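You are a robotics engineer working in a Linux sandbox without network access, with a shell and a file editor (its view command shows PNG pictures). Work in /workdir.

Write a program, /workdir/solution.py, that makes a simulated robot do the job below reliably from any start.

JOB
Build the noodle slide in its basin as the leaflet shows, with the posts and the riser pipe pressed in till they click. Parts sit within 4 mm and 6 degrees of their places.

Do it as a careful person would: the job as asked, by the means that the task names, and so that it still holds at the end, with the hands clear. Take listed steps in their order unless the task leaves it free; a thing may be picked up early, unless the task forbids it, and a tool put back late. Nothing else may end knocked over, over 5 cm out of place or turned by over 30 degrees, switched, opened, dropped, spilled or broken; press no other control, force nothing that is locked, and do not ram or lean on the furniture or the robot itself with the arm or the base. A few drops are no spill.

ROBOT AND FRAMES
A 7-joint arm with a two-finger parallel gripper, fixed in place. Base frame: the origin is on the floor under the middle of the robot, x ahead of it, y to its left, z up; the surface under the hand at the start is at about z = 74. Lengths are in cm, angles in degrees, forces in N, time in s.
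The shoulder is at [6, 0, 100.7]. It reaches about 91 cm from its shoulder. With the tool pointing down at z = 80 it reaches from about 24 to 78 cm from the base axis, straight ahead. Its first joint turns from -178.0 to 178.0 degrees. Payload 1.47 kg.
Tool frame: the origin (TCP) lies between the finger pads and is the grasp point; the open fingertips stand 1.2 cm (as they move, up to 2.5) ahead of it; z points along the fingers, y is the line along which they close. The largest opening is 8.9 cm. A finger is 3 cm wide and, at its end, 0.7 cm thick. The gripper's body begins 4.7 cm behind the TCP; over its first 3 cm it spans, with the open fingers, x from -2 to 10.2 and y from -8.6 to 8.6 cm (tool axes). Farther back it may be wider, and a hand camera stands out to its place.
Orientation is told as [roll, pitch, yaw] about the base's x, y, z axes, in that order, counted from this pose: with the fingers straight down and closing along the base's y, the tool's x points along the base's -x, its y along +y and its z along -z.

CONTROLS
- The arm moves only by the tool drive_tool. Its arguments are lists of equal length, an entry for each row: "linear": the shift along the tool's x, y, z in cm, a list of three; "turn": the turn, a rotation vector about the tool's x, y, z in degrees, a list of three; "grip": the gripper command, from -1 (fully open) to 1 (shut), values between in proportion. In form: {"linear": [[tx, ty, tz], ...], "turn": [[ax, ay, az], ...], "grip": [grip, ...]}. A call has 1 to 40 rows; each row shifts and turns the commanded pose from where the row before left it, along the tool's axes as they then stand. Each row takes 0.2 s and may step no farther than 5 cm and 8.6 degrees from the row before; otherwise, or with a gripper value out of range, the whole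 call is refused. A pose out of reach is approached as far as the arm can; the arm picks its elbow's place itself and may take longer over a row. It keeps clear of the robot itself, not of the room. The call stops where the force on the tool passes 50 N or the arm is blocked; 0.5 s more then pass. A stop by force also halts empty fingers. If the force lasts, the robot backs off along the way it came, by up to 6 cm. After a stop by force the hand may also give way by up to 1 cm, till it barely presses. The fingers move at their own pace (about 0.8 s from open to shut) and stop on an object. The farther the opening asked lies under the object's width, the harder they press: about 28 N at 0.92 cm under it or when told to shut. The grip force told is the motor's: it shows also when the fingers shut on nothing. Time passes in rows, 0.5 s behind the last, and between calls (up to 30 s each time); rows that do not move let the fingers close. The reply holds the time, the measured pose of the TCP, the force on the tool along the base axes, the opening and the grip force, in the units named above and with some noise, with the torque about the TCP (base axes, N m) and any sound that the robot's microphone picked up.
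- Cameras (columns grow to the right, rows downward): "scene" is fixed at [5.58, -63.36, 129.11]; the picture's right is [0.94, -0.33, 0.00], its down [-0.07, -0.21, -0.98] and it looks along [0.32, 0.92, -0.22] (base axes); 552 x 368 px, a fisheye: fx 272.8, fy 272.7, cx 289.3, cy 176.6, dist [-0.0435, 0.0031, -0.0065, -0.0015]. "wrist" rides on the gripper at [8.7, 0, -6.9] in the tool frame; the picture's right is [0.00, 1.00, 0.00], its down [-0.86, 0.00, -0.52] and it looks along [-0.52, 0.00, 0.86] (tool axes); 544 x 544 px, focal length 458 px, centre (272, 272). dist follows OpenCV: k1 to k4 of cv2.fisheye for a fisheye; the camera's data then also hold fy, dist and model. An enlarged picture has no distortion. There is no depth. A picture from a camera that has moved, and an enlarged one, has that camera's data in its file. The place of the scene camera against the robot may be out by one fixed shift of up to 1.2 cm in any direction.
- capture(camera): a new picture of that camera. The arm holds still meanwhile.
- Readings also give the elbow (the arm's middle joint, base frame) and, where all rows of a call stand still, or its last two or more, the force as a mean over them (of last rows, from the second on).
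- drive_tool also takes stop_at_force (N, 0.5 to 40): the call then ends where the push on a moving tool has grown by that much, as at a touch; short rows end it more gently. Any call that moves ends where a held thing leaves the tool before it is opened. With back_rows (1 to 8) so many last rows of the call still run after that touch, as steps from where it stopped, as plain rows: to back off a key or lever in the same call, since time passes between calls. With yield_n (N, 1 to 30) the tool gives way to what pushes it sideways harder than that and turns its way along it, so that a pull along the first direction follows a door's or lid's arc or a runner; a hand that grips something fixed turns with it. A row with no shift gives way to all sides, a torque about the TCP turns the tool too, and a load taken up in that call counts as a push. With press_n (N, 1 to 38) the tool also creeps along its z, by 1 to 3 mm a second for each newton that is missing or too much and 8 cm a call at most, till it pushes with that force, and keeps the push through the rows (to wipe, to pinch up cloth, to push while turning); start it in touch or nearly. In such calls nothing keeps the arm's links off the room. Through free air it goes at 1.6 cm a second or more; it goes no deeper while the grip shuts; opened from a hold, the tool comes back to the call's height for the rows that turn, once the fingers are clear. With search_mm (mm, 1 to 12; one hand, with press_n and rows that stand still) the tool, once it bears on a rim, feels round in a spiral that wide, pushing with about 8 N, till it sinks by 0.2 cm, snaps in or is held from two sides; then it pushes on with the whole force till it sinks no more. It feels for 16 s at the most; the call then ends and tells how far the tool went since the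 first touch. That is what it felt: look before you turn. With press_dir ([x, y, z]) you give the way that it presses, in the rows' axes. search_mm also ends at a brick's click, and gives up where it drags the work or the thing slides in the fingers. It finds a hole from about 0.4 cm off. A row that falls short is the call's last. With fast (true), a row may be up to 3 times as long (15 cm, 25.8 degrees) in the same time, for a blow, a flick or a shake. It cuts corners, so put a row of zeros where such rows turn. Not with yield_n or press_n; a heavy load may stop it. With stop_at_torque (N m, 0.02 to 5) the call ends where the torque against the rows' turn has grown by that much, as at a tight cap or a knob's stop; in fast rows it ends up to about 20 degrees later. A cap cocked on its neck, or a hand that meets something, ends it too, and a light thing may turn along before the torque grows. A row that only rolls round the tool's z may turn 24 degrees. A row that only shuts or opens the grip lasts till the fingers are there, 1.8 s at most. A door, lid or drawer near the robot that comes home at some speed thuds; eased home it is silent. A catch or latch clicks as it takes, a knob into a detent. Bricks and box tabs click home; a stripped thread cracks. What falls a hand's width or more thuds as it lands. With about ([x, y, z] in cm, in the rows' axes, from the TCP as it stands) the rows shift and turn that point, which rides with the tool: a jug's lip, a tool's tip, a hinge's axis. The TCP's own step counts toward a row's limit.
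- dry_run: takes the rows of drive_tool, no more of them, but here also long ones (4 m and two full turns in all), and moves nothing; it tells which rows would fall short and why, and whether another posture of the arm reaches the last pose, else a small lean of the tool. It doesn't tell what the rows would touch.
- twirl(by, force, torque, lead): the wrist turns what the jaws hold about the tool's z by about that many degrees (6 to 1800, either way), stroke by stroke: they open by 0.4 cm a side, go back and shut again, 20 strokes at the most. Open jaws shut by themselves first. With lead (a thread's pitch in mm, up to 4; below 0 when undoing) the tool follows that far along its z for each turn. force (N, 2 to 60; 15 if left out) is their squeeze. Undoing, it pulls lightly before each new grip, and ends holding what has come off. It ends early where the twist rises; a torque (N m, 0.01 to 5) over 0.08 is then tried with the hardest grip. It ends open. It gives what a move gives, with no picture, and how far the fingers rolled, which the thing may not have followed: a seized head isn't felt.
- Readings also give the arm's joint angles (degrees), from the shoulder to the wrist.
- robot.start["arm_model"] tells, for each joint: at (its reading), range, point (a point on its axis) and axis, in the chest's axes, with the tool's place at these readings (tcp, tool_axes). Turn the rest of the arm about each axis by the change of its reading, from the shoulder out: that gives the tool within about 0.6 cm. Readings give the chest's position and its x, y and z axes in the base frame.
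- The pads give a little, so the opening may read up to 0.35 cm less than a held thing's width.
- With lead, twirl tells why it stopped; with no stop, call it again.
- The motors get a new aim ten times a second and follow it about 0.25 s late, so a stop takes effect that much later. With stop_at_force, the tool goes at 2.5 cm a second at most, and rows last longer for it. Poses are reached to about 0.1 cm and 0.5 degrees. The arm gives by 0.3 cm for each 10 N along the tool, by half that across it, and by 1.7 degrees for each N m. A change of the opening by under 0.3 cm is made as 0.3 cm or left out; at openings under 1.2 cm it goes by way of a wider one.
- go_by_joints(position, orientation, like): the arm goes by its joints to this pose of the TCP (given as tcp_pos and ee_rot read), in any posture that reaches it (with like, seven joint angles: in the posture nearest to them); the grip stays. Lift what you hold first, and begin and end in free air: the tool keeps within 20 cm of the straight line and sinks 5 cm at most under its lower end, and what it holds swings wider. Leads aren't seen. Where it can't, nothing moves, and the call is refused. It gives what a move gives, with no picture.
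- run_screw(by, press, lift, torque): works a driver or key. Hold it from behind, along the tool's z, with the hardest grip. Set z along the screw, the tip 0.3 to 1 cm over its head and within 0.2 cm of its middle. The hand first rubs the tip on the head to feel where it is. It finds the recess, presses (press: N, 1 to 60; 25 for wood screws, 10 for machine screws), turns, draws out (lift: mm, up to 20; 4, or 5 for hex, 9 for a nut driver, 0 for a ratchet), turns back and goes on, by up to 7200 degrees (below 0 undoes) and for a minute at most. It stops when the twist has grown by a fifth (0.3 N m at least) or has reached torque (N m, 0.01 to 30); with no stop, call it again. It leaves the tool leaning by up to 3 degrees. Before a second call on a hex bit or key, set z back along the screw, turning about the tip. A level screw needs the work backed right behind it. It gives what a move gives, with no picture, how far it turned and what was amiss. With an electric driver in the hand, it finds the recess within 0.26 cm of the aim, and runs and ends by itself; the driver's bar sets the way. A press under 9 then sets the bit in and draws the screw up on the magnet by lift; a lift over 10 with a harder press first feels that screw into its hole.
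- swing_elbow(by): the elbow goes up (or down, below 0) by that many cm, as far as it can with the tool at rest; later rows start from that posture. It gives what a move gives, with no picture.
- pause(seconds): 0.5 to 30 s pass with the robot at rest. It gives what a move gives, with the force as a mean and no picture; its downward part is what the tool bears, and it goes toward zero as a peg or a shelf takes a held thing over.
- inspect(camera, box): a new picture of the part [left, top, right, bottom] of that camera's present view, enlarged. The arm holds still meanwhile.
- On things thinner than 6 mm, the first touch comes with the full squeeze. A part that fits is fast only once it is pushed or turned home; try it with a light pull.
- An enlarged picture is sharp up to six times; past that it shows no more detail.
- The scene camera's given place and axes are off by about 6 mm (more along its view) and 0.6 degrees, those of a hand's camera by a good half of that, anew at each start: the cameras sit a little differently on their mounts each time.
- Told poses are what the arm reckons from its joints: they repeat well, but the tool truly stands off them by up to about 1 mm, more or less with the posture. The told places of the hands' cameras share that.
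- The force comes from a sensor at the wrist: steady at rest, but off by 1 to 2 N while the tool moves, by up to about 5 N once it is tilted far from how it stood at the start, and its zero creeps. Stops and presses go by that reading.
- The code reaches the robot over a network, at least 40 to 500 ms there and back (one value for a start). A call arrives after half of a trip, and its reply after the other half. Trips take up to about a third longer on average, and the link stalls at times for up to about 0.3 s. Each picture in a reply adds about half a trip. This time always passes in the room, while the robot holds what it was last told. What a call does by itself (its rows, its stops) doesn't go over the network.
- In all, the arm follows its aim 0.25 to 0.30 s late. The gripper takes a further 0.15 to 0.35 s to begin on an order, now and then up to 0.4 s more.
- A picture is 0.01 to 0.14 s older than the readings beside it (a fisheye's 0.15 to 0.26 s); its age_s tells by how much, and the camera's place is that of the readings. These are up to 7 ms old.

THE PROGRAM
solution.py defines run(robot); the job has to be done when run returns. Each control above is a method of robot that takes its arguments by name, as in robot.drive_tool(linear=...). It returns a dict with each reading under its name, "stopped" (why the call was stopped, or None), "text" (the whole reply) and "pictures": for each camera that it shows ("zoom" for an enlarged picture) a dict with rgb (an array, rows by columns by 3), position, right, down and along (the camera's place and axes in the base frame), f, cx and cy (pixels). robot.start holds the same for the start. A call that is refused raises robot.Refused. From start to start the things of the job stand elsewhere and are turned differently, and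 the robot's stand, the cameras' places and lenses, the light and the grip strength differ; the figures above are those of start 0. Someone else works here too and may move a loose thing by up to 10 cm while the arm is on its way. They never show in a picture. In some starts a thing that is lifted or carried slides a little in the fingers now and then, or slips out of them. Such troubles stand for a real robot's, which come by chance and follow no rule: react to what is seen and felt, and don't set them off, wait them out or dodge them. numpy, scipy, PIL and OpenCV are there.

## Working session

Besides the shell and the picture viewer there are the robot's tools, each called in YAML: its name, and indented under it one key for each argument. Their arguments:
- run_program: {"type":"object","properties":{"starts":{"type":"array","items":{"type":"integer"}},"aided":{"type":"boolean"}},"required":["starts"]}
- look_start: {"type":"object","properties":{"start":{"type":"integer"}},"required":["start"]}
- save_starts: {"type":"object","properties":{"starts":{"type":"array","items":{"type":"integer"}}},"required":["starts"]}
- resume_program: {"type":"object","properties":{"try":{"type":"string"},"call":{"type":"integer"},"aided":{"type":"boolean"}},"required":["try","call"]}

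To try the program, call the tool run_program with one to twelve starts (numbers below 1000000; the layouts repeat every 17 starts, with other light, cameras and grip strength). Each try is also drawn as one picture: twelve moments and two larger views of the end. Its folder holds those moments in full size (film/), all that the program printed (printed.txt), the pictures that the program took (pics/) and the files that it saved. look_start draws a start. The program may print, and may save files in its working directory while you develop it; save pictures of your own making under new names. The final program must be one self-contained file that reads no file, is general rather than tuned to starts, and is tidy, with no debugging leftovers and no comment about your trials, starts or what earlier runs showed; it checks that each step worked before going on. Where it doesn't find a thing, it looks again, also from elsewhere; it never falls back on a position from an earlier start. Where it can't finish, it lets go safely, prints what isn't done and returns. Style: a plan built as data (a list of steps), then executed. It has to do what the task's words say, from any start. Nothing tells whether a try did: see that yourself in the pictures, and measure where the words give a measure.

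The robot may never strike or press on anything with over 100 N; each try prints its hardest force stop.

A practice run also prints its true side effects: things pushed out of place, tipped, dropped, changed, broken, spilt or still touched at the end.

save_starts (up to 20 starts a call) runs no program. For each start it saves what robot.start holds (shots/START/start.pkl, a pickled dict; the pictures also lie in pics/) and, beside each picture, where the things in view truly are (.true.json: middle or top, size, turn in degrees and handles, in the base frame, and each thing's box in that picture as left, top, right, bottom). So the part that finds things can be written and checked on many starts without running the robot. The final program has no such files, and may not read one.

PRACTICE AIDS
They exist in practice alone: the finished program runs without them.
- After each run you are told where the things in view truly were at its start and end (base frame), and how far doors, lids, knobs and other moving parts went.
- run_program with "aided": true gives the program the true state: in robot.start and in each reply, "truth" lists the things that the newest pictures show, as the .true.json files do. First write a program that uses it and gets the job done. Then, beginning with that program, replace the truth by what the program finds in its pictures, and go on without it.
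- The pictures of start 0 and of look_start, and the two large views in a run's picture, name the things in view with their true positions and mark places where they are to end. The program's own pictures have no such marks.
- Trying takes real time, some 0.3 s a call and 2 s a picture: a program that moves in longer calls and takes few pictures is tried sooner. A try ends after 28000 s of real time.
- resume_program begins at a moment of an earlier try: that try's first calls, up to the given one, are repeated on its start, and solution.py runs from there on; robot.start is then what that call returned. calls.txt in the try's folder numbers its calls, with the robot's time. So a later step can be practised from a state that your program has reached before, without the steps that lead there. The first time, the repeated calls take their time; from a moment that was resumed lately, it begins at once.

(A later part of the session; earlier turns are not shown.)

run_program:
  starts: [52,53,54,55,56,57]

```text
start 52: the program ran to its end; ended at 1652 s after 815 calls; force stops 0; side effects: none; picture: runs/041_start52/film.png
truly, at the start (base frame, cm): noodle basin middle [41.7, 5.0, 76.1], turned -90.0 degrees; long chute middle [65.2, 28.8, 76.7], turned 1.0 degrees; short chute middle [30.4, 49.7, 76.5], turned 150.0 degrees; long chute middle [46.6, 38.0, 76.7], turned -172.0 degrees; relish dish middle [29.7, 31.7, 75.6], turned 68.0 degrees; relish dish middle [48.6, 29.8, 75.6], turned 166.0 degrees; relish dish middle [23.0, 6.0, 75.6], turned -141.0 degrees; pump screen middle [28.1, -38.4, 75.8], turned -121.0 degrees; water pump middle [25.0, -27.2, 77.6], turned -9.0 degrees; pump spout middle [57.7, 55.4, 75.8], turned -51.0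 degrees; noodle strainer middle [38.6, -25.8, 76.2], turned -90.0 degrees; short post middle [31.2, -17.1, 75.0], turned 54.0 degrees; short post middle [26.6, -10.0, 75.0], turned -38.0 degrees; medium post middle [54.9, -35.8, 80.0], turned -65.0 degrees; medium post middle [54.3, -22.3, 80.0], turned -65.0 degrees; tall post middle [56.4, -26.8, 82.3], turned -65.0 degrees
truly, at the end (base frame, cm): noodle basin middle [41.4, 4.9, 76.1], turned -91.0 degrees; long chute middle [34.4, 1.8, 81.8], turned 89.0 degrees; short chute middle [43.3, -6.9, 86.7], turned 179.0 degrees; long chute middle [48.4, 5.2, 91.3], turned -91.0 degrees; relish dish middle [41.5, 8.9, 79.2], turned -13.0 degrees; relish dish middle [41.3, -1.4, 79.2], turned -82.0 degrees; relish dish middle [41.4, 3.8, 79.2], turned -83.0 degrees; pump screen middle [48.6, 18.4, 76.6], turned 9.0 degrees; water pump middle [48.6, 18.4, 78.4], turned 66.0 degrees; pump spout middle [48.5, 16.5, 97.0], turned -92.0 degrees; noodle strainer middle [35.4, 16.3, 77.0], turned 40.0 degrees; medium post middle [39.9, -6.8, 80.1], turned 79.0 degrees; medium post middle [46.7, -6.9, 80.1], turned 160.0 degrees; tall post middle [48.3, -0.4, 82.3], turned 23.0 degrees; tall post middle [48.5, 10.6, 82.3], turned -55.0 degrees; riser pipe middle [48.6, 18.4, 88.7], turned 14.0 degrees
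Trying again: the short post does not click.
Trying again: the short post does not click.
The noodle slide is built.

start 53: the program ran to its end; ended at 1272 s after 743 calls; force stops 0; side effects: none; picture: runs/041_start53/film.png
truly, at the start (base frame, cm): noodle basin middle [47.1, 16.8, 76.1], turned -88.0 degrees; long chute middle [44.2, 39.1, 76.7], turned -180.0 degrees; short chute middle [67.9, 55.4, 76.5], turned -178.0 degrees; long chute middle [53.6, 47.0, 76.7], turned -178.0 degrees; relish dish middle [45.9, 54.5, 75.6], turned -57.0 degrees; relish dish middle [56.2, 65.5, 75.6], turned -2.0 degrees; relish dish middle [29.5, 30.0, 75.6], turned -98.0 degrees; pump screen middle [32.0, -13.7, 75.8], turned 32.0 degrees; water pump middle [36.9, -35.3, 77.6], turned -66.0 degrees; pump spout middle [38.3, 68.5, 75.8], turned -39.0 degrees; noodle strainer middle [43.9, -9.5, 76.2], turned -80.0 degrees; short post middle [43.4, -18.7, 75.0], turned 82.0 degrees; short post middle [70.9, -9.7, 75.0], turned 165.0 degrees; medium post middle [53.6, -18.2, 80.0], turned -90.0 degrees; medium post middle [58.8, -5.7, 80.0], turned -90.0 degrees; tall post middle [58.8, -10.7, 82.3], turned -90.0 degrees
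truly, at the end (base frame, cm): noodle basin middle [47.1, 16.7, 76.1], turned -88.0 degrees; long chute middle [54.1, 17.3, 91.3], turned -88.0 degrees; short chute middle [49.6, 5.0, 86.7], turned -178.0 degrees; long chute middle [40.2, 13.2, 81.8], turned 92.0 degrees; relish dish middle [47.0, 20.7, 79.2], turned -171.0 degrees; relish dish middle [47.3, 10.3, 79.2], turned -116.0 degrees; relish dish middle [47.2, 15.5, 79.2], turned -10.0 degrees; pump screen middle [53.7, 30.5, 76.6], turned 90.0 degrees; water pump middle [53.7, 30.5, 78.4], turned 51.0 degrees; pump spout middle [53.8, 28.7, 97.0], turned -88.0 degrees; noodle strainer middle [40.6, 27.8, 77.0], turned 98.0 degrees; medium post middle [53.0, 5.1, 80.1], turned -100.0 degrees; medium post middle [46.2, 4.9, 80.1], turned -170.0 degrees; tall post middle [54.3, 11.8, 82.3], turned -15.0 degrees; tall post middle [54.0, 22.8, 82.3], turned -47.0 degrees; riser pipe middle [53.7, 30.5, 88.7], turned 32.0 degrees
Trying again: the short post does not click.
The noodle slide is built.

start 54: the program ran to its end; ended at 2091 s after 1150 calls; force stops 0; side effects: none; picture: runs/041_start54/film.png
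truly, at the start (base frame, cm): noodle basin middle [47.7, 11.6, 76.1], turned -91.0 degrees; long chute middle [50.2, 35.7, 76.7], turned -180.0 degrees; short chute middle [50.0, 50.6, 76.5], turned 178.0 degrees; long chute middle [49.8, 43.8, 76.7], turned 179.0 degrees; relish dish middle [35.5, 62.0, 75.6], turned 72.0 degrees; relish dish middle [30.0, 54.8, 75.6], turned 99.0 degrees; relish dish middle [27.2, 45.3, 75.6], turned 42.0 degrees; pump screen middle [41.0, -26.7, 75.8], turned -165.0 degrees; water pump middle [31.3, -12.4, 77.6], turned 163.0 degrees; pump spout middle [56.9, 60.0, 75.8], turned -129.0 degrees; noodle strainer middle [41.8, -17.2, 76.2], turned -91.0 degrees; short post middle [78.4, -11.1, 75.0], turned -141.0 degrees; medium post middle [52.9, -24.4, 80.0], turned -85.0 degrees; medium post middle [57.0, -11.5, 80.0], turned -85.0 degrees; tall post middle [57.4, -16.5, 82.3], turned -85.0 degrees; tall post middle [57.8, -21.5, 82.3], turned -85.0 degrees
truly, at the end (base frame, cm): noodle basin middle [47.4, 11.2, 76.1], turned -90.0 degrees; long chute middle [40.4, 7.8, 81.8], turned 90.0 degrees; short chute middle [49.5, -0.6, 86.7], turned -180.0 degrees; long chute middle [54.4, 11.6, 91.3], turned -90.0 degrees; relish dish middle [47.4, 15.2, 79.2], turned -19.0 degrees; relish dish middle [47.4, 4.8, 79.2], turned 112.0 degrees; relish dish middle [47.4, 9.9, 79.2], turned 45.0 degrees; pump screen middle [54.4, 24.7, 76.6], turned -106.0 degrees; water pump middle [54.3, 24.8, 78.4], turned -146.0 degrees; pump spout middle [54.3, 22.9, 97.0], turned -90.0 degrees; noodle strainer middle [41.2, 22.4, 77.0], turned 55.0 degrees; medium post middle [52.9, -0.6, 80.1], turned -110.0 degrees; medium post middle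 [46.1, -0.6, 80.1], turned 30.0 degrees; tall post middle [54.4, 6.0, 82.3], turned -29.0 degrees; tall post middle [54.4, 17.0, 82.3], turned -101.0 degrees; riser pipe middle [54.3, 24.8, 88.7], turned 20.0 degrees
Trying again: it slipped out of the fingers.
Trying again: the short post does not click.
Trying again: it slipped out of the fingers.
Trying again: the short post does not click.
Trying again: it slipped out of the fingers.
Trying again: the short post does not click.
Trying again: it slipped out of the fingers.
Trying again: the short post does not click.
The noodle slide is built.

start 55: the program ran to its end; ended at 1302 s after 698 calls; force stops 0; side effects: none; picture: runs/041_start55/film.png
truly, at the start (base frame, cm): noodle basin middle [50.3, 25.2, 76.1], turned -78.0 degrees; long chute middle [52.4, 49.8, 76.7], turned -178.0 degrees; short chute middle [59.3, 70.0, 76.5], turned 87.0 degrees; long chute middle [50.1, 57.7, 76.7], turned -179.0 degrees; relish dish middle [28.0, 41.0, 75.6], turned -13.0 degrees; relish dish middle [34.3, 66.4, 75.6], turned 131.0 degrees; relish dish middle [33.5, 58.3, 75.6], turned 22.0 degrees; pump screen middle [33.0, -20.9, 75.8], turned -171.0 degrees; water pump middle [29.4, 4.1, 77.6], turned -114.0 degrees; pump spout middle [48.7, 70.2, 75.8], turned -106.0 degrees; noodle strainer middle [41.4, -1.3, 76.2], turned -86.0 degrees; short post middle [63.4, -5.2, 75.0], turned 146.0 degrees; short post middle [30.1, -7.8, 75.0], turned 119.0 degrees; medium post middle [51.6, -16.7, 80.0], turned -88.0 degrees; medium post middle [56.3, -4.0, 80.0], turned -88.0 degrees; tall post middle [56.5, -9.0, 82.3], turned -88.0 degrees
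truly, at the end (base frame, cm): noodle basin middle [50.0, 24.8, 76.1], turned -76.0 degrees; long chute middle [56.8, 26.8, 91.3], turned -76.0 degrees; short chute middle [54.8, 13.8, 86.7], turned -167.0 degrees; long chute middle [44.0, 19.9, 81.8], turned 104.0 degrees; relish dish middle [50.3, 23.7, 79.2], turned 53.0 degrees; relish dish middle [51.5, 18.7, 79.2], turned 149.0 degrees; relish dish middle [49.2, 28.7, 79.2], turned -33.0 degrees; pump screen middle [53.8, 39.6, 76.6], turned -173.0 degrees; water pump middle [53.9, 39.6, 78.4], turned -86.0 degrees; pump spout middle [54.3, 37.7, 97.0], turned -76.0 degrees; noodle strainer middle [41.5, 34.3, 77.0], turned 32.0 degrees; medium post middle [58.1, 14.6, 80.1], turned -88.0 degrees; medium post middle [51.5, 13.0, 80.1], turned -150.0 degrees; tall post middle [58.1, 21.4, 82.3], turned -14.0 degrees; tall post middle [55.5, 32.1, 82.3], turned -34.0 degrees; riser pipe middle [53.9, 39.6, 88.7], turned 35.0 degrees
The noodle slide is built.

start 56: the program ran to its end; ended at 1346 s after 806 calls; force stops 0; side effects: none; picture: runs/041_start56/film.png
truly, at the start (base frame, cm): noodle basin middle [51.0, 4.8, 76.1], turned -94.0 degrees; long chute middle [44.0, 29.8, 76.7], turned -8.0 degrees; short chute middle [53.7, 45.5, 76.5], turned 180.0 degrees; long chute middle [49.1, 38.1, 76.7], turned 178.0 degrees; relish dish middle [32.4, 41.1, 75.6], turned -133.0 degrees; relish dish middle [27.9, 31.5, 75.6], turned 119.0 degrees; relish dish middle [53.6, 56.6, 75.6], turned 31.0 degrees; pump screen middle [38.8, -33.4, 75.8], turned 146.0 degrees; water pump middle [64.8, -46.8, 77.6], turned -152.0 degrees; pump spout middle [40.3, 53.6, 75.8], turned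 -164.0 degrees; noodle strainer middle [36.8, -22.8, 76.2], turned -5.0 degrees; short post middle [72.3, -36.4, 75.0], turned -150.0 degrees; short post middle [47.5, -43.3, 75.0], turned -39.0 degrees; medium post middle [54.4, -31.3, 80.0], turned -101.0 degrees; medium post middle [61.9, -20.0, 80.0], turned -101.0 degrees; tall post middle [60.9, -24.9, 82.3], turned -101.0 degrees
truly, at the end (base frame, cm): noodle basin middle [51.1, 4.8, 76.1], turned -94.0 degrees; long chute middle [43.8, 2.0, 81.8], turned 86.0 degrees; short chute middle [52.3, -7.1, 86.7], turned 176.0 degrees; long chute middle [58.1, 4.6, 91.3], turned -95.0 degrees; relish dish middle [51.4, 8.9, 79.2], turned -141.0 degrees; relish dish middle [51.1, 3.7, 79.2], turned -177.0 degrees; relish dish middle [50.7, -1.5, 79.2], turned 35.0 degrees; pump screen middle [59.1, 17.8, 76.6], turned -139.0 degrees; water pump middle [59.0, 17.9, 78.4], turned -95.0 degrees; pump spout middle [58.9, 15.9, 97.0], turned -95.0 degrees; noodle strainer middle [45.6, 16.4, 77.0], turned 113.0 degrees; medium post middle [55.7, -7.4, 80.1], turned -120.0 degrees; medium post middle [48.9, -6.9, 80.1], turned -169.0 degrees; tall post middle [57.7, -0.9, 82.3], turned -30.0 degrees; tall post middle [58.5, 10.1, 82.3], turned -58.0 degrees; riser pipe middle [59.0, 17.8, 88.7], turned 20.0 degrees
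Trying again: the short post does not click.
Trying again: the short post does not click.
The noodle slide is built.

start 57: the program ran to its end; ended at 1436 s after 852 calls; force stops 0; side effects: none; picture: runs/041_start57/film.png
truly, at the start (base frame, cm): noodle basin middle [44.9, 15.7, 76.1], turned -90.0 degrees; long chute middle [45.2, 64.3, 76.7], turned 72.0 degrees; short chute middle [58.3, 63.2, 76.5], turned 80.0 degrees; long chute middle [48.1, 44.9, 76.7], turned 15.0 degrees; relish dish middle [32.1, 39.0, 75.6], turned -14.0 degrees; relish dish middle [30.8, 46.7, 75.6], turned 21.0 degrees; relish dish middle [32.9, 56.6, 75.6], turned -82.0 degrees; pump screen middle [36.1, -8.9, 75.8], turned 0.0 degrees; water pump middle [39.4, -33.3, 77.6], turned 155.0 degrees; pump spout middle [31.2, 67.5, 75.8], turned -32.0 degrees; noodle strainer middle [39.9, -19.7, 76.2], turned 149.0 degrees; short post middle [64.1, -0.3, 75.0], turned 58.0 degrees; short post middle [48.1, -8.3, 75.0], turned -152.0 degrees; medium post middle [61.3, -24.8, 80.0], turned -66.0 degrees; medium post middle [61.0, -11.3, 80.0], turned -66.0 degrees; tall post middle [63.0, -15.8, 82.3], turned -66.0 degrees
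truly, at the end (base frame, cm): noodle basin middle [45.0, 15.7, 76.1], turned -90.0 degrees; long chute middle [38.0, 12.3, 81.8], turned 90.0 degrees; short chute middle [47.1, 3.9, 86.7], turned -180.0 degrees; long chute middle [51.9, 16.1, 91.3], turned -90.0 degrees; relish dish middle [45.0, 9.3, 79.2], turned 3.0 degrees; relish dish middle [45.0, 14.6, 79.2], turned -13.0 degrees; relish dish middle [45.0, 19.7, 79.2], turned -19.0 degrees; pump screen middle [52.0, 29.2, 76.6], turned 167.0 degrees; water pump middle [52.0, 29.2, 78.4], turned -93.0 degrees; pump spout middle [51.9, 27.3, 97.0], turned -91.0 degrees; noodle strainer middle [38.8, 26.9, 77.0], turned -82.0 degrees; medium post middle [50.5, 3.9, 80.1], turned 64.0 degrees; medium post middle [43.7, 3.9, 80.1], turned -168.0 degrees; tall post middle [52.0, 10.5, 82.3], turned 12.0 degrees; tall post middle [51.9, 21.5, 82.3], turned -49.0 degrees; riser pipe middle [52.0, 29.2, 88.7], turned 25.0 degrees
Trying again: it slipped out of the fingers.
Trying again: it slipped out of the fingers.
Trying again: the short post does not click.
The noodle slide is built.
```

```bash
cd /workdir; cat dev/measure.py; python dev/measure.py <<'EOF'
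52: noodle basin middle [41.4, 4.9, 76.1], turned -91.0 degrees; long chute middle [34.4, 1.8, 81.8], turned 89.0 degrees; short chute middle [43.3, -6.9, 86.7], turned 179.0 degrees; long chute middle [48.4, 5.2, 91.3], turned -91.0 degrees; relish dish middle [41.5, 8.9, 79.2], turned -13.0 degrees; relish dish middle [41.3, -1.4, 79.2], turned -82.0 degrees; relish dish middle [41.4, 3.8, 79.2], turned -83.0 degrees; pump screen middle [48.6, 18.4, 76.6], turned 9.0 degrees; water pump middle [48.6, 18.4, 78.4], turned 66.0 degrees; pump spout middle [48.5, 16.5, 97.0], turned -92.0 degrees; noodle strainer middle [35.4, 16.3, 77.0], turned 40.0 degrees; medium post middle [39.9, -6.8, 80.1], turned 79.0 degrees; medium post middle [46.7, -6.9, 80.1], turned 160.0 degrees; tall post middle [48.3, -0.4, 82.3], turned 23.0 degrees; tall post middle [48.5, 10.6, 82.3], turned -55.0 degrees; riser pipe middle [48.6, 18.4, 88.7], turned 14.0 degrees
53: noodle basin middle [47.1, 16.7, 76.1], turned -88.0 degrees; long chute middle [54.1, 17.3, 91.3], turned -88.0 degrees; short chute middle [49.6, 5.0, 86.7], turned -178.0 degrees; long chute middle [40.2, 13.2, 81.8], turned 92.0 degrees; relish dish middle [47.0, 20.7, 79.2], turned -171.0 degrees; relish dish middle [47.3, 10.3, 79.2], turned -116.0 degrees; relish dish middle [47.2, 15.5, 79.2], turned -10.0 degrees; pump screen middle [53.7, 30.5, 76.6], turned 90.0 degrees; water pump middle [53.7, 30.5, 78.4], turned 51.0 degrees; pump spout middle [53.8, 28.7, 97.0], turned -88.0 degrees; noodle strainer middle [40.6, 27.8, 77.0], turned 98.0 degrees; medium post middle [53.0, 5.1, 80.1], turned -100.0 degrees; medium post middle [46.2, 4.9, 80.1], turned -170.0 degrees; tall post middle [54.3, 11.8, 82.3], turned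 -15.0 degrees; tall post middle [54.0, 22.8, 82.3], turned -47.0 degrees; riser pipe middle [53.7, 30.5, 88.7], turned 32.0 degrees
54: noodle basin middle [47.4, 11.2, 76.1], turned -90.0 degrees; long chute middle [40.4, 7.8, 81.8], turned 90.0 degrees; short chute middle [49.5, -0.6, 86.7], turned -180.0 degrees; long chute middle [54.4, 11.6, 91.3], turned -90.0 degrees; relish dish middle [47.4, 15.2, 79.2], turned -19.0 degrees; relish dish middle [47.4, 4.8, 79.2], turned 112.0 degrees; relish dish middle [47.4, 9.9, 79.2], turned 45.0 degrees; pump screen middle [54.4, 24.7, 76.6], turned -106.0 degrees; water pump middle [54.3, 24.8, 78.4], turned -146.0 degrees; pump spout middle [54.3, 22.9, 97.0], turned -90.0 degrees; noodle strainer middle [41.2, 22.4, 77.0], turned 55.0 degrees; medium post middle [52.9, -0.6, 80.1], turned -110.0 degrees; medium post middle [46.1, -0.6, 80.1], turned 30.0 degrees; tall post middle [54.4, 6.0, 82.3], turned -29.0 degrees; tall post middle [54.4, 17.0, 82.3], turned -101.0 degrees; riser pipe middle [54.3, 24.8, 88.7], turned 20.0 degrees
55: noodle basin middle [50.0, 24.8, 76.1], turned -76.0 degrees; long chute middle [56.8, 26.8, 91.3], turned -76.0 degrees; short chute middle [54.8, 13.8, 86.7], turned -167.0 degrees; long chute middle [44.0, 19.9, 81.8], turned 104.0 degrees; relish dish middle [50.3, 23.7, 79.2], turned 53.0 degrees; relish dish middle [51.5, 18.7, 79.2], turned 149.0 degrees; relish dish middle [49.2, 28.7, 79.2], turned -33.0 degrees; pump screen middle [53.8, 39.6, 76.6], turned -173.0 degrees; water pump middle [53.9, 39.6, 78.4], turned -86.0 degrees; pump spout middle [54.3, 37.7, 97.0], turned -76.0 degrees; noodle strainer middle [41.5, 34.3, 77.0], turned 32.0 degrees; medium post middle [58.1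, 14.6, 80.1], turned -88.0 degrees; medium post middle [51.5, 13.0, 80.1], turned -150.0 degrees; tall post middle [58.1, 21.4, 82.3], turned -14.0 degrees; tall post middle [55.5, 32.1, 82.3], turned -34.0 degrees; riser pipe middle [53.9, 39.6, 88.7], turned 35.0 degrees
56: noodle basin middle [51.1, 4.8, 76.1], turned -94.0 degrees; long chute middle [43.8, 2.0, 81.8], turned 86.0 degrees; short chute middle [52.3, -7.1, 86.7], turned 176.0 degrees; long chute middle [58.1, 4.6, 91.3], turned -95.0 degrees; relish dish middle [51.4, 8.9, 79.2], turned -141.0 degrees; relish dish middle [51.1, 3.7, 79.2], turned -177.0 degrees; relish dish middle [50.7, -1.5, 79.2], turned 35.0 degrees; pump screen middle [59.1, 17.8, 76.6], turned -139.0 degrees; water pump middle [59.0, 17.9, 78.4], turned -95.0 degrees; pump spout middle [58.9, 15.9, 97.0], turned -95.0 degrees; noodle strainer middle [45.6, 16.4, 77.0], turned 113.0 degrees; medium post middle [55.7, -7.4, 80.1], turned -120.0 degrees; medium post middle [48.9, -6.9, 80.1], turned -169.0 degrees; tall post middle [57.7, -0.9, 82.3], turned -30.0 degrees; tall post middle [58.5, 10.1, 82.3], turned -58.0 degrees; riser pipe middle [59.0, 17.8, 88.7], turned 20.0 degrees
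57: noodle basin middle [45.0, 15.7, 76.1], turned -90.0 degrees; long chute middle [38.0, 12.3, 81.8], turned 90.0 degrees; short chute middle [47.1, 3.9, 86.7], turned -180.0 degrees; long chute middle [51.9, 16.1, 91.3], turned -90.0 degrees; relish dish middle [45.0, 9.3, 79.2], turned 3.0 degrees; relish dish middle [45.0, 14.6, 79.2], turned -13.0 degrees; relish dish middle [45.0, 19.7, 79.2], turned -19.0 degrees; pump screen middle [52.0, 29.2, 76.6], turned 167.0 degrees; water pump middle [52.0, 29.2, 78.4], turned -93.0 degrees; pump spout middle [51.9, 27.3, 97.0], turned -91.0 degrees; noodle strainer middle [38.8, 26.9, 77.0], turned -82.0 degrees; medium post middle [50.5, 3.9, 80.1], turned 64.0 degrees; medium post middle [43.7, 3.9, 80.1], turned -168.0 degrees; tall post middle [52.0, 10.5, 82.3], turned 12.0 degrees; tall post middle [51.9, 21.5, 82.3], turned -49.0 degrees; riser pipe middle [52.0, 29.2, 88.7], turned 25.0 degrees
EOF
ls runs/041_start54; awk '$4=="pause"{print $1,$2}' runs/041_start54/calls.txt | tr '\n' ';'
```

```text
"""usage: python dev/measure.py < text with 'truly, at the end' lines"""
import re
exec(open('/workdir/dev/lib.py').read())
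for line in sys.stdin:
    items=[(NAMES.get(n.strip(),n.strip()),np.array(eval(m)),float(t)) for n,m,t in re.findall(r'([a-z ]+) middle (\[.*?\]), turned (\S+) deg',line)]
    if not items: continue
    _,m,t=next(i for i in items if i[0]=='basin'); best=None
    for dy in np.linspace(-.5,.5,11):
        B=shift(*m[:2],TABLE)@about(Z,t+dy); rows=[]
        for k,c,yaw in items:
            if k=='basin': continue
            g=min((Thing(k,B@s.place) for s in PLAN if s.kind==k),key=lambda g:norm(g.middle-c))
            rows.append((norm(g.middle-c),0 if k in ROUND else abs(wrap(yaw-heading(g.pose[:3,0]))),k))
        if best is None or sum(r[0]**2 for r in rows)<sum(r[0]**2 for r in best): best=rows
    print(line[:3],len(best),'parts; worst %.2f cm (%s), %.0f deg'%(max(best)[0],max(best)[2],max(r[1] for r in best)))
52: 15 parts; worst 0.27 cm (spout), 1 deg
53: 15 parts; worst 0.28 cm (spout), 0 deg
54: 15 parts; worst 0.26 cm (spout), 0 deg
55: 15 parts; worst 0.34 cm (spout), 0 deg
56: 15 parts; worst 0.25 cm (spout), 1 deg
57: 15 parts; worst 0.28 cm (spout), 1 deg
calls.txt
film
film.png
pics
printed.txt
solution.py
124 214.8;330 567.9;423 763.0;481 869.7;510 943.1;565 1052.7;598 1136.2;753 1411.0;
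```

View /workdir/runs/041_start54/film.png

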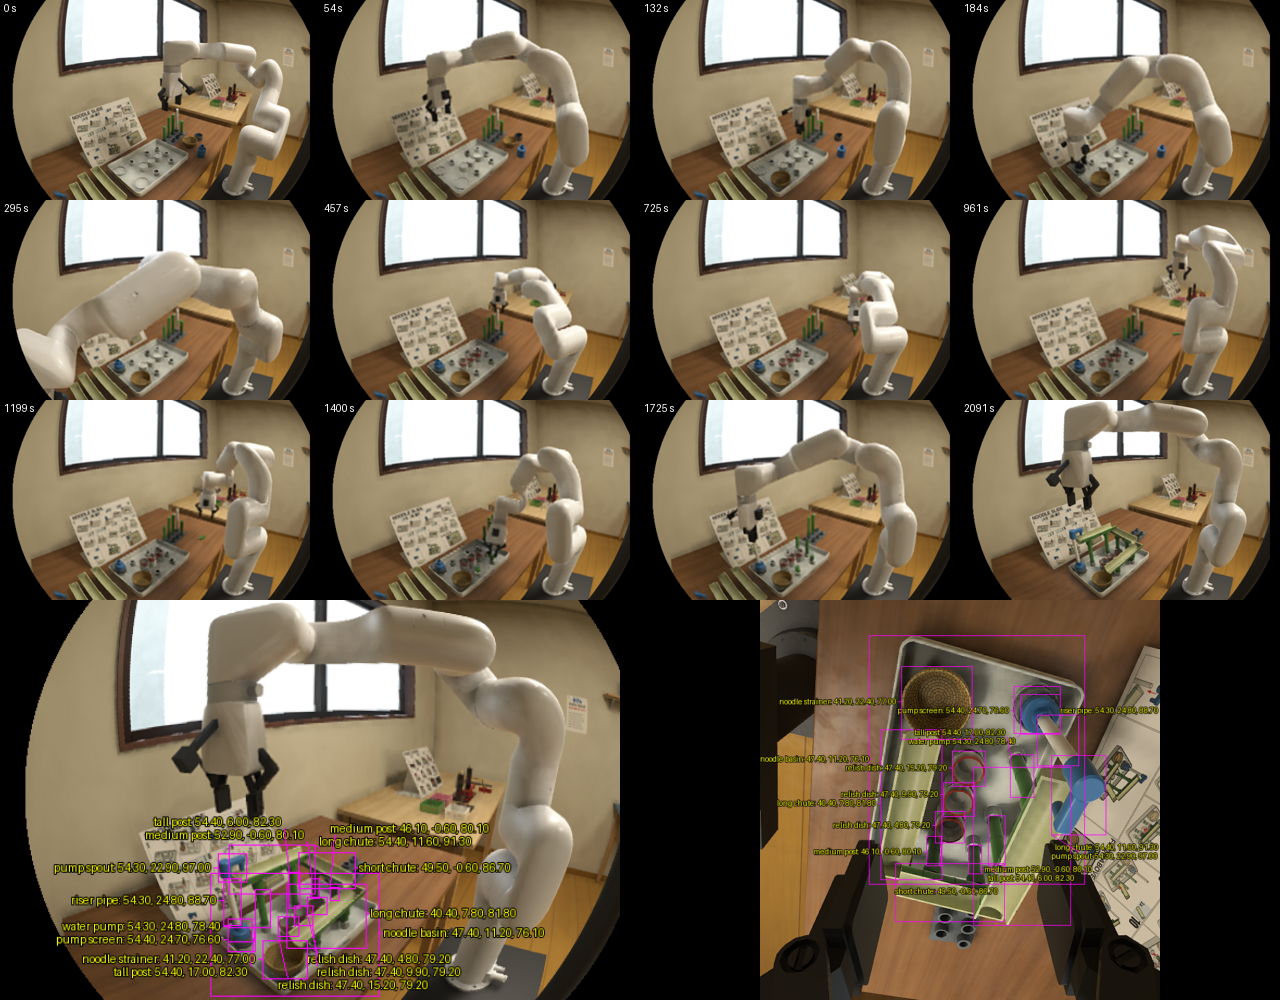

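```bash
cd /workdir && ls runs/041_start54/pics | wc -l; ls runs/041_start54/pics | head -4; awk '($1>=330&&$1<=424)||($1>=481&&$1<=511)||($1>=565&&$1<=599){printf "%s:%s:%s ", $1,$2,substr($4,1,2)}' runs/041_start54/calls.txt; echo; for s in 57; do awk '$4=="pause"{print $1,$2}' runs/041_start$s/calls.txt | tr '\n' ';'; done
```

```text
366
000_scene.json
000_scene.png
000_wrist.json
000_wrist.png
330:567.9:pa 331:570.8:dr 332:575.3:go 333:576.2:dr 334:576.4:ca 335:578.7:go 336:579.6:dr 337:579.8:ca 338:611.4:go 339:612.9:dr 340:613.1:ca 341:616.6:dr 342:617.5:dr 343:618.5:dr 344:620.0:dr 345:621.7:dr 346:622.9:dr 347:624.3:go 348:625.5:go 349:626.8:go 350:628.0:go 351:629.3:go 352:630.5:go 353:631.8:go 354:633.0:go 355:634.3:go 356:635.5:go 357:636.6:go 358:637.6:go 359:637.8:ca 360:642.3:dr 361:642.5:ca 362:643.8:dr 363:644.7:dr 364:645.6:dr 365:648.2:dr 366:649.7:dr 367:651.6:dr 368:654.3:dr 369:656.4:go 370:658.6:go 371:659.5:dr 372:659.7:ca 373:662.0:go 374:662.9:dr 375:663.1:ca 376:686.8:go 377:688.7:go 378:691.1:dr 379:691.2:ca 380:694.3:dr 381:695.2:dr 382:696.2:dr 383:697.8:dr 384:699.5:dr 385:700.5:dr 386:701.6:go 387:702.8:go 388:704.0:go 389:705.2:go 390:706.4:go 391:708.4:go 392:709.6:go 393:710.8:go 394:712.1:go 395:713.3:go 396:714.3:go 397:714.5:ca 398:719.6:dr 399:719.8:ca 400:721.0:dr 401:722.0:dr 402:722.9:dr 403:725.4:dr 404:726.9:dr 405:728.8:dr 406:736.1:dr 407:738.1:go 408:739.1:dr 409:739.3:ca 410:745.0:go 411:746.6:dr 412:746.8:ca 413:749.9:dr 414:750.8:dr 415:751.7:dr 416:753.2:dr 417:755.0:dr 418:756.2:dr 419:757.3:go 420:758.3:go 421:759.4:go 422:760.8:go 423:763.0:pa 424:764.5:dr 481:869.7:pa 482:872.7:dr 483:876.2:go 484:877.1:dr 485:877.2:ca 486:879.6:go 487:880.6:dr 488:880.7:ca 489:912.2:go 490:914.0:dr 491:914.2:ca 492:918.1:dr 493:919.2:dr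 494:920.1:dr 495:922.2:dr 496:923.9:dr 497:925.2:dr 498:926.5:go 499:927.7:go 500:928.9:go 501:930.1:go 502:931.2:go 503:932.4:go 504:933.5:go 505:934.7:go 506:935.8:go 507:936.8:go 508:937.0:ca 509:940.9:dr 510:943.1:pa 511:944.8:dr 565:1052.7:pa 566:1055.8:dr 567:1059.1:go 568:1060.0:dr 569:1060.2:ca 570:1062.7:go 571:1063.6:dr 572:1063.8:ca 573:1066.3:go 574:1067.2:dr 575:1067.3:ca 576:1075.1:go 577:1076.0:dr 578:1076.2:ca 579:1078.5:go 580:1079.4:dr 581:1079.6:ca 582:1111.4:go 583:1113.3:dr 584:1113.5:ca 585:1117.3:dr 586:1118.2:dr 587:1119.1:dr 588:1120.7:dr 589:1122.4:dr 590:1123.6:dr 591:1125.0:go 592:1126.5:go 593:1127.9:go 594:1129.3:go 595:1130.8:go 596:1132.2:go 597:1134.0:go 598:1136.2:pa 599:1137.7:dr 
119 205.4;147 259.2;406 698.5;
```

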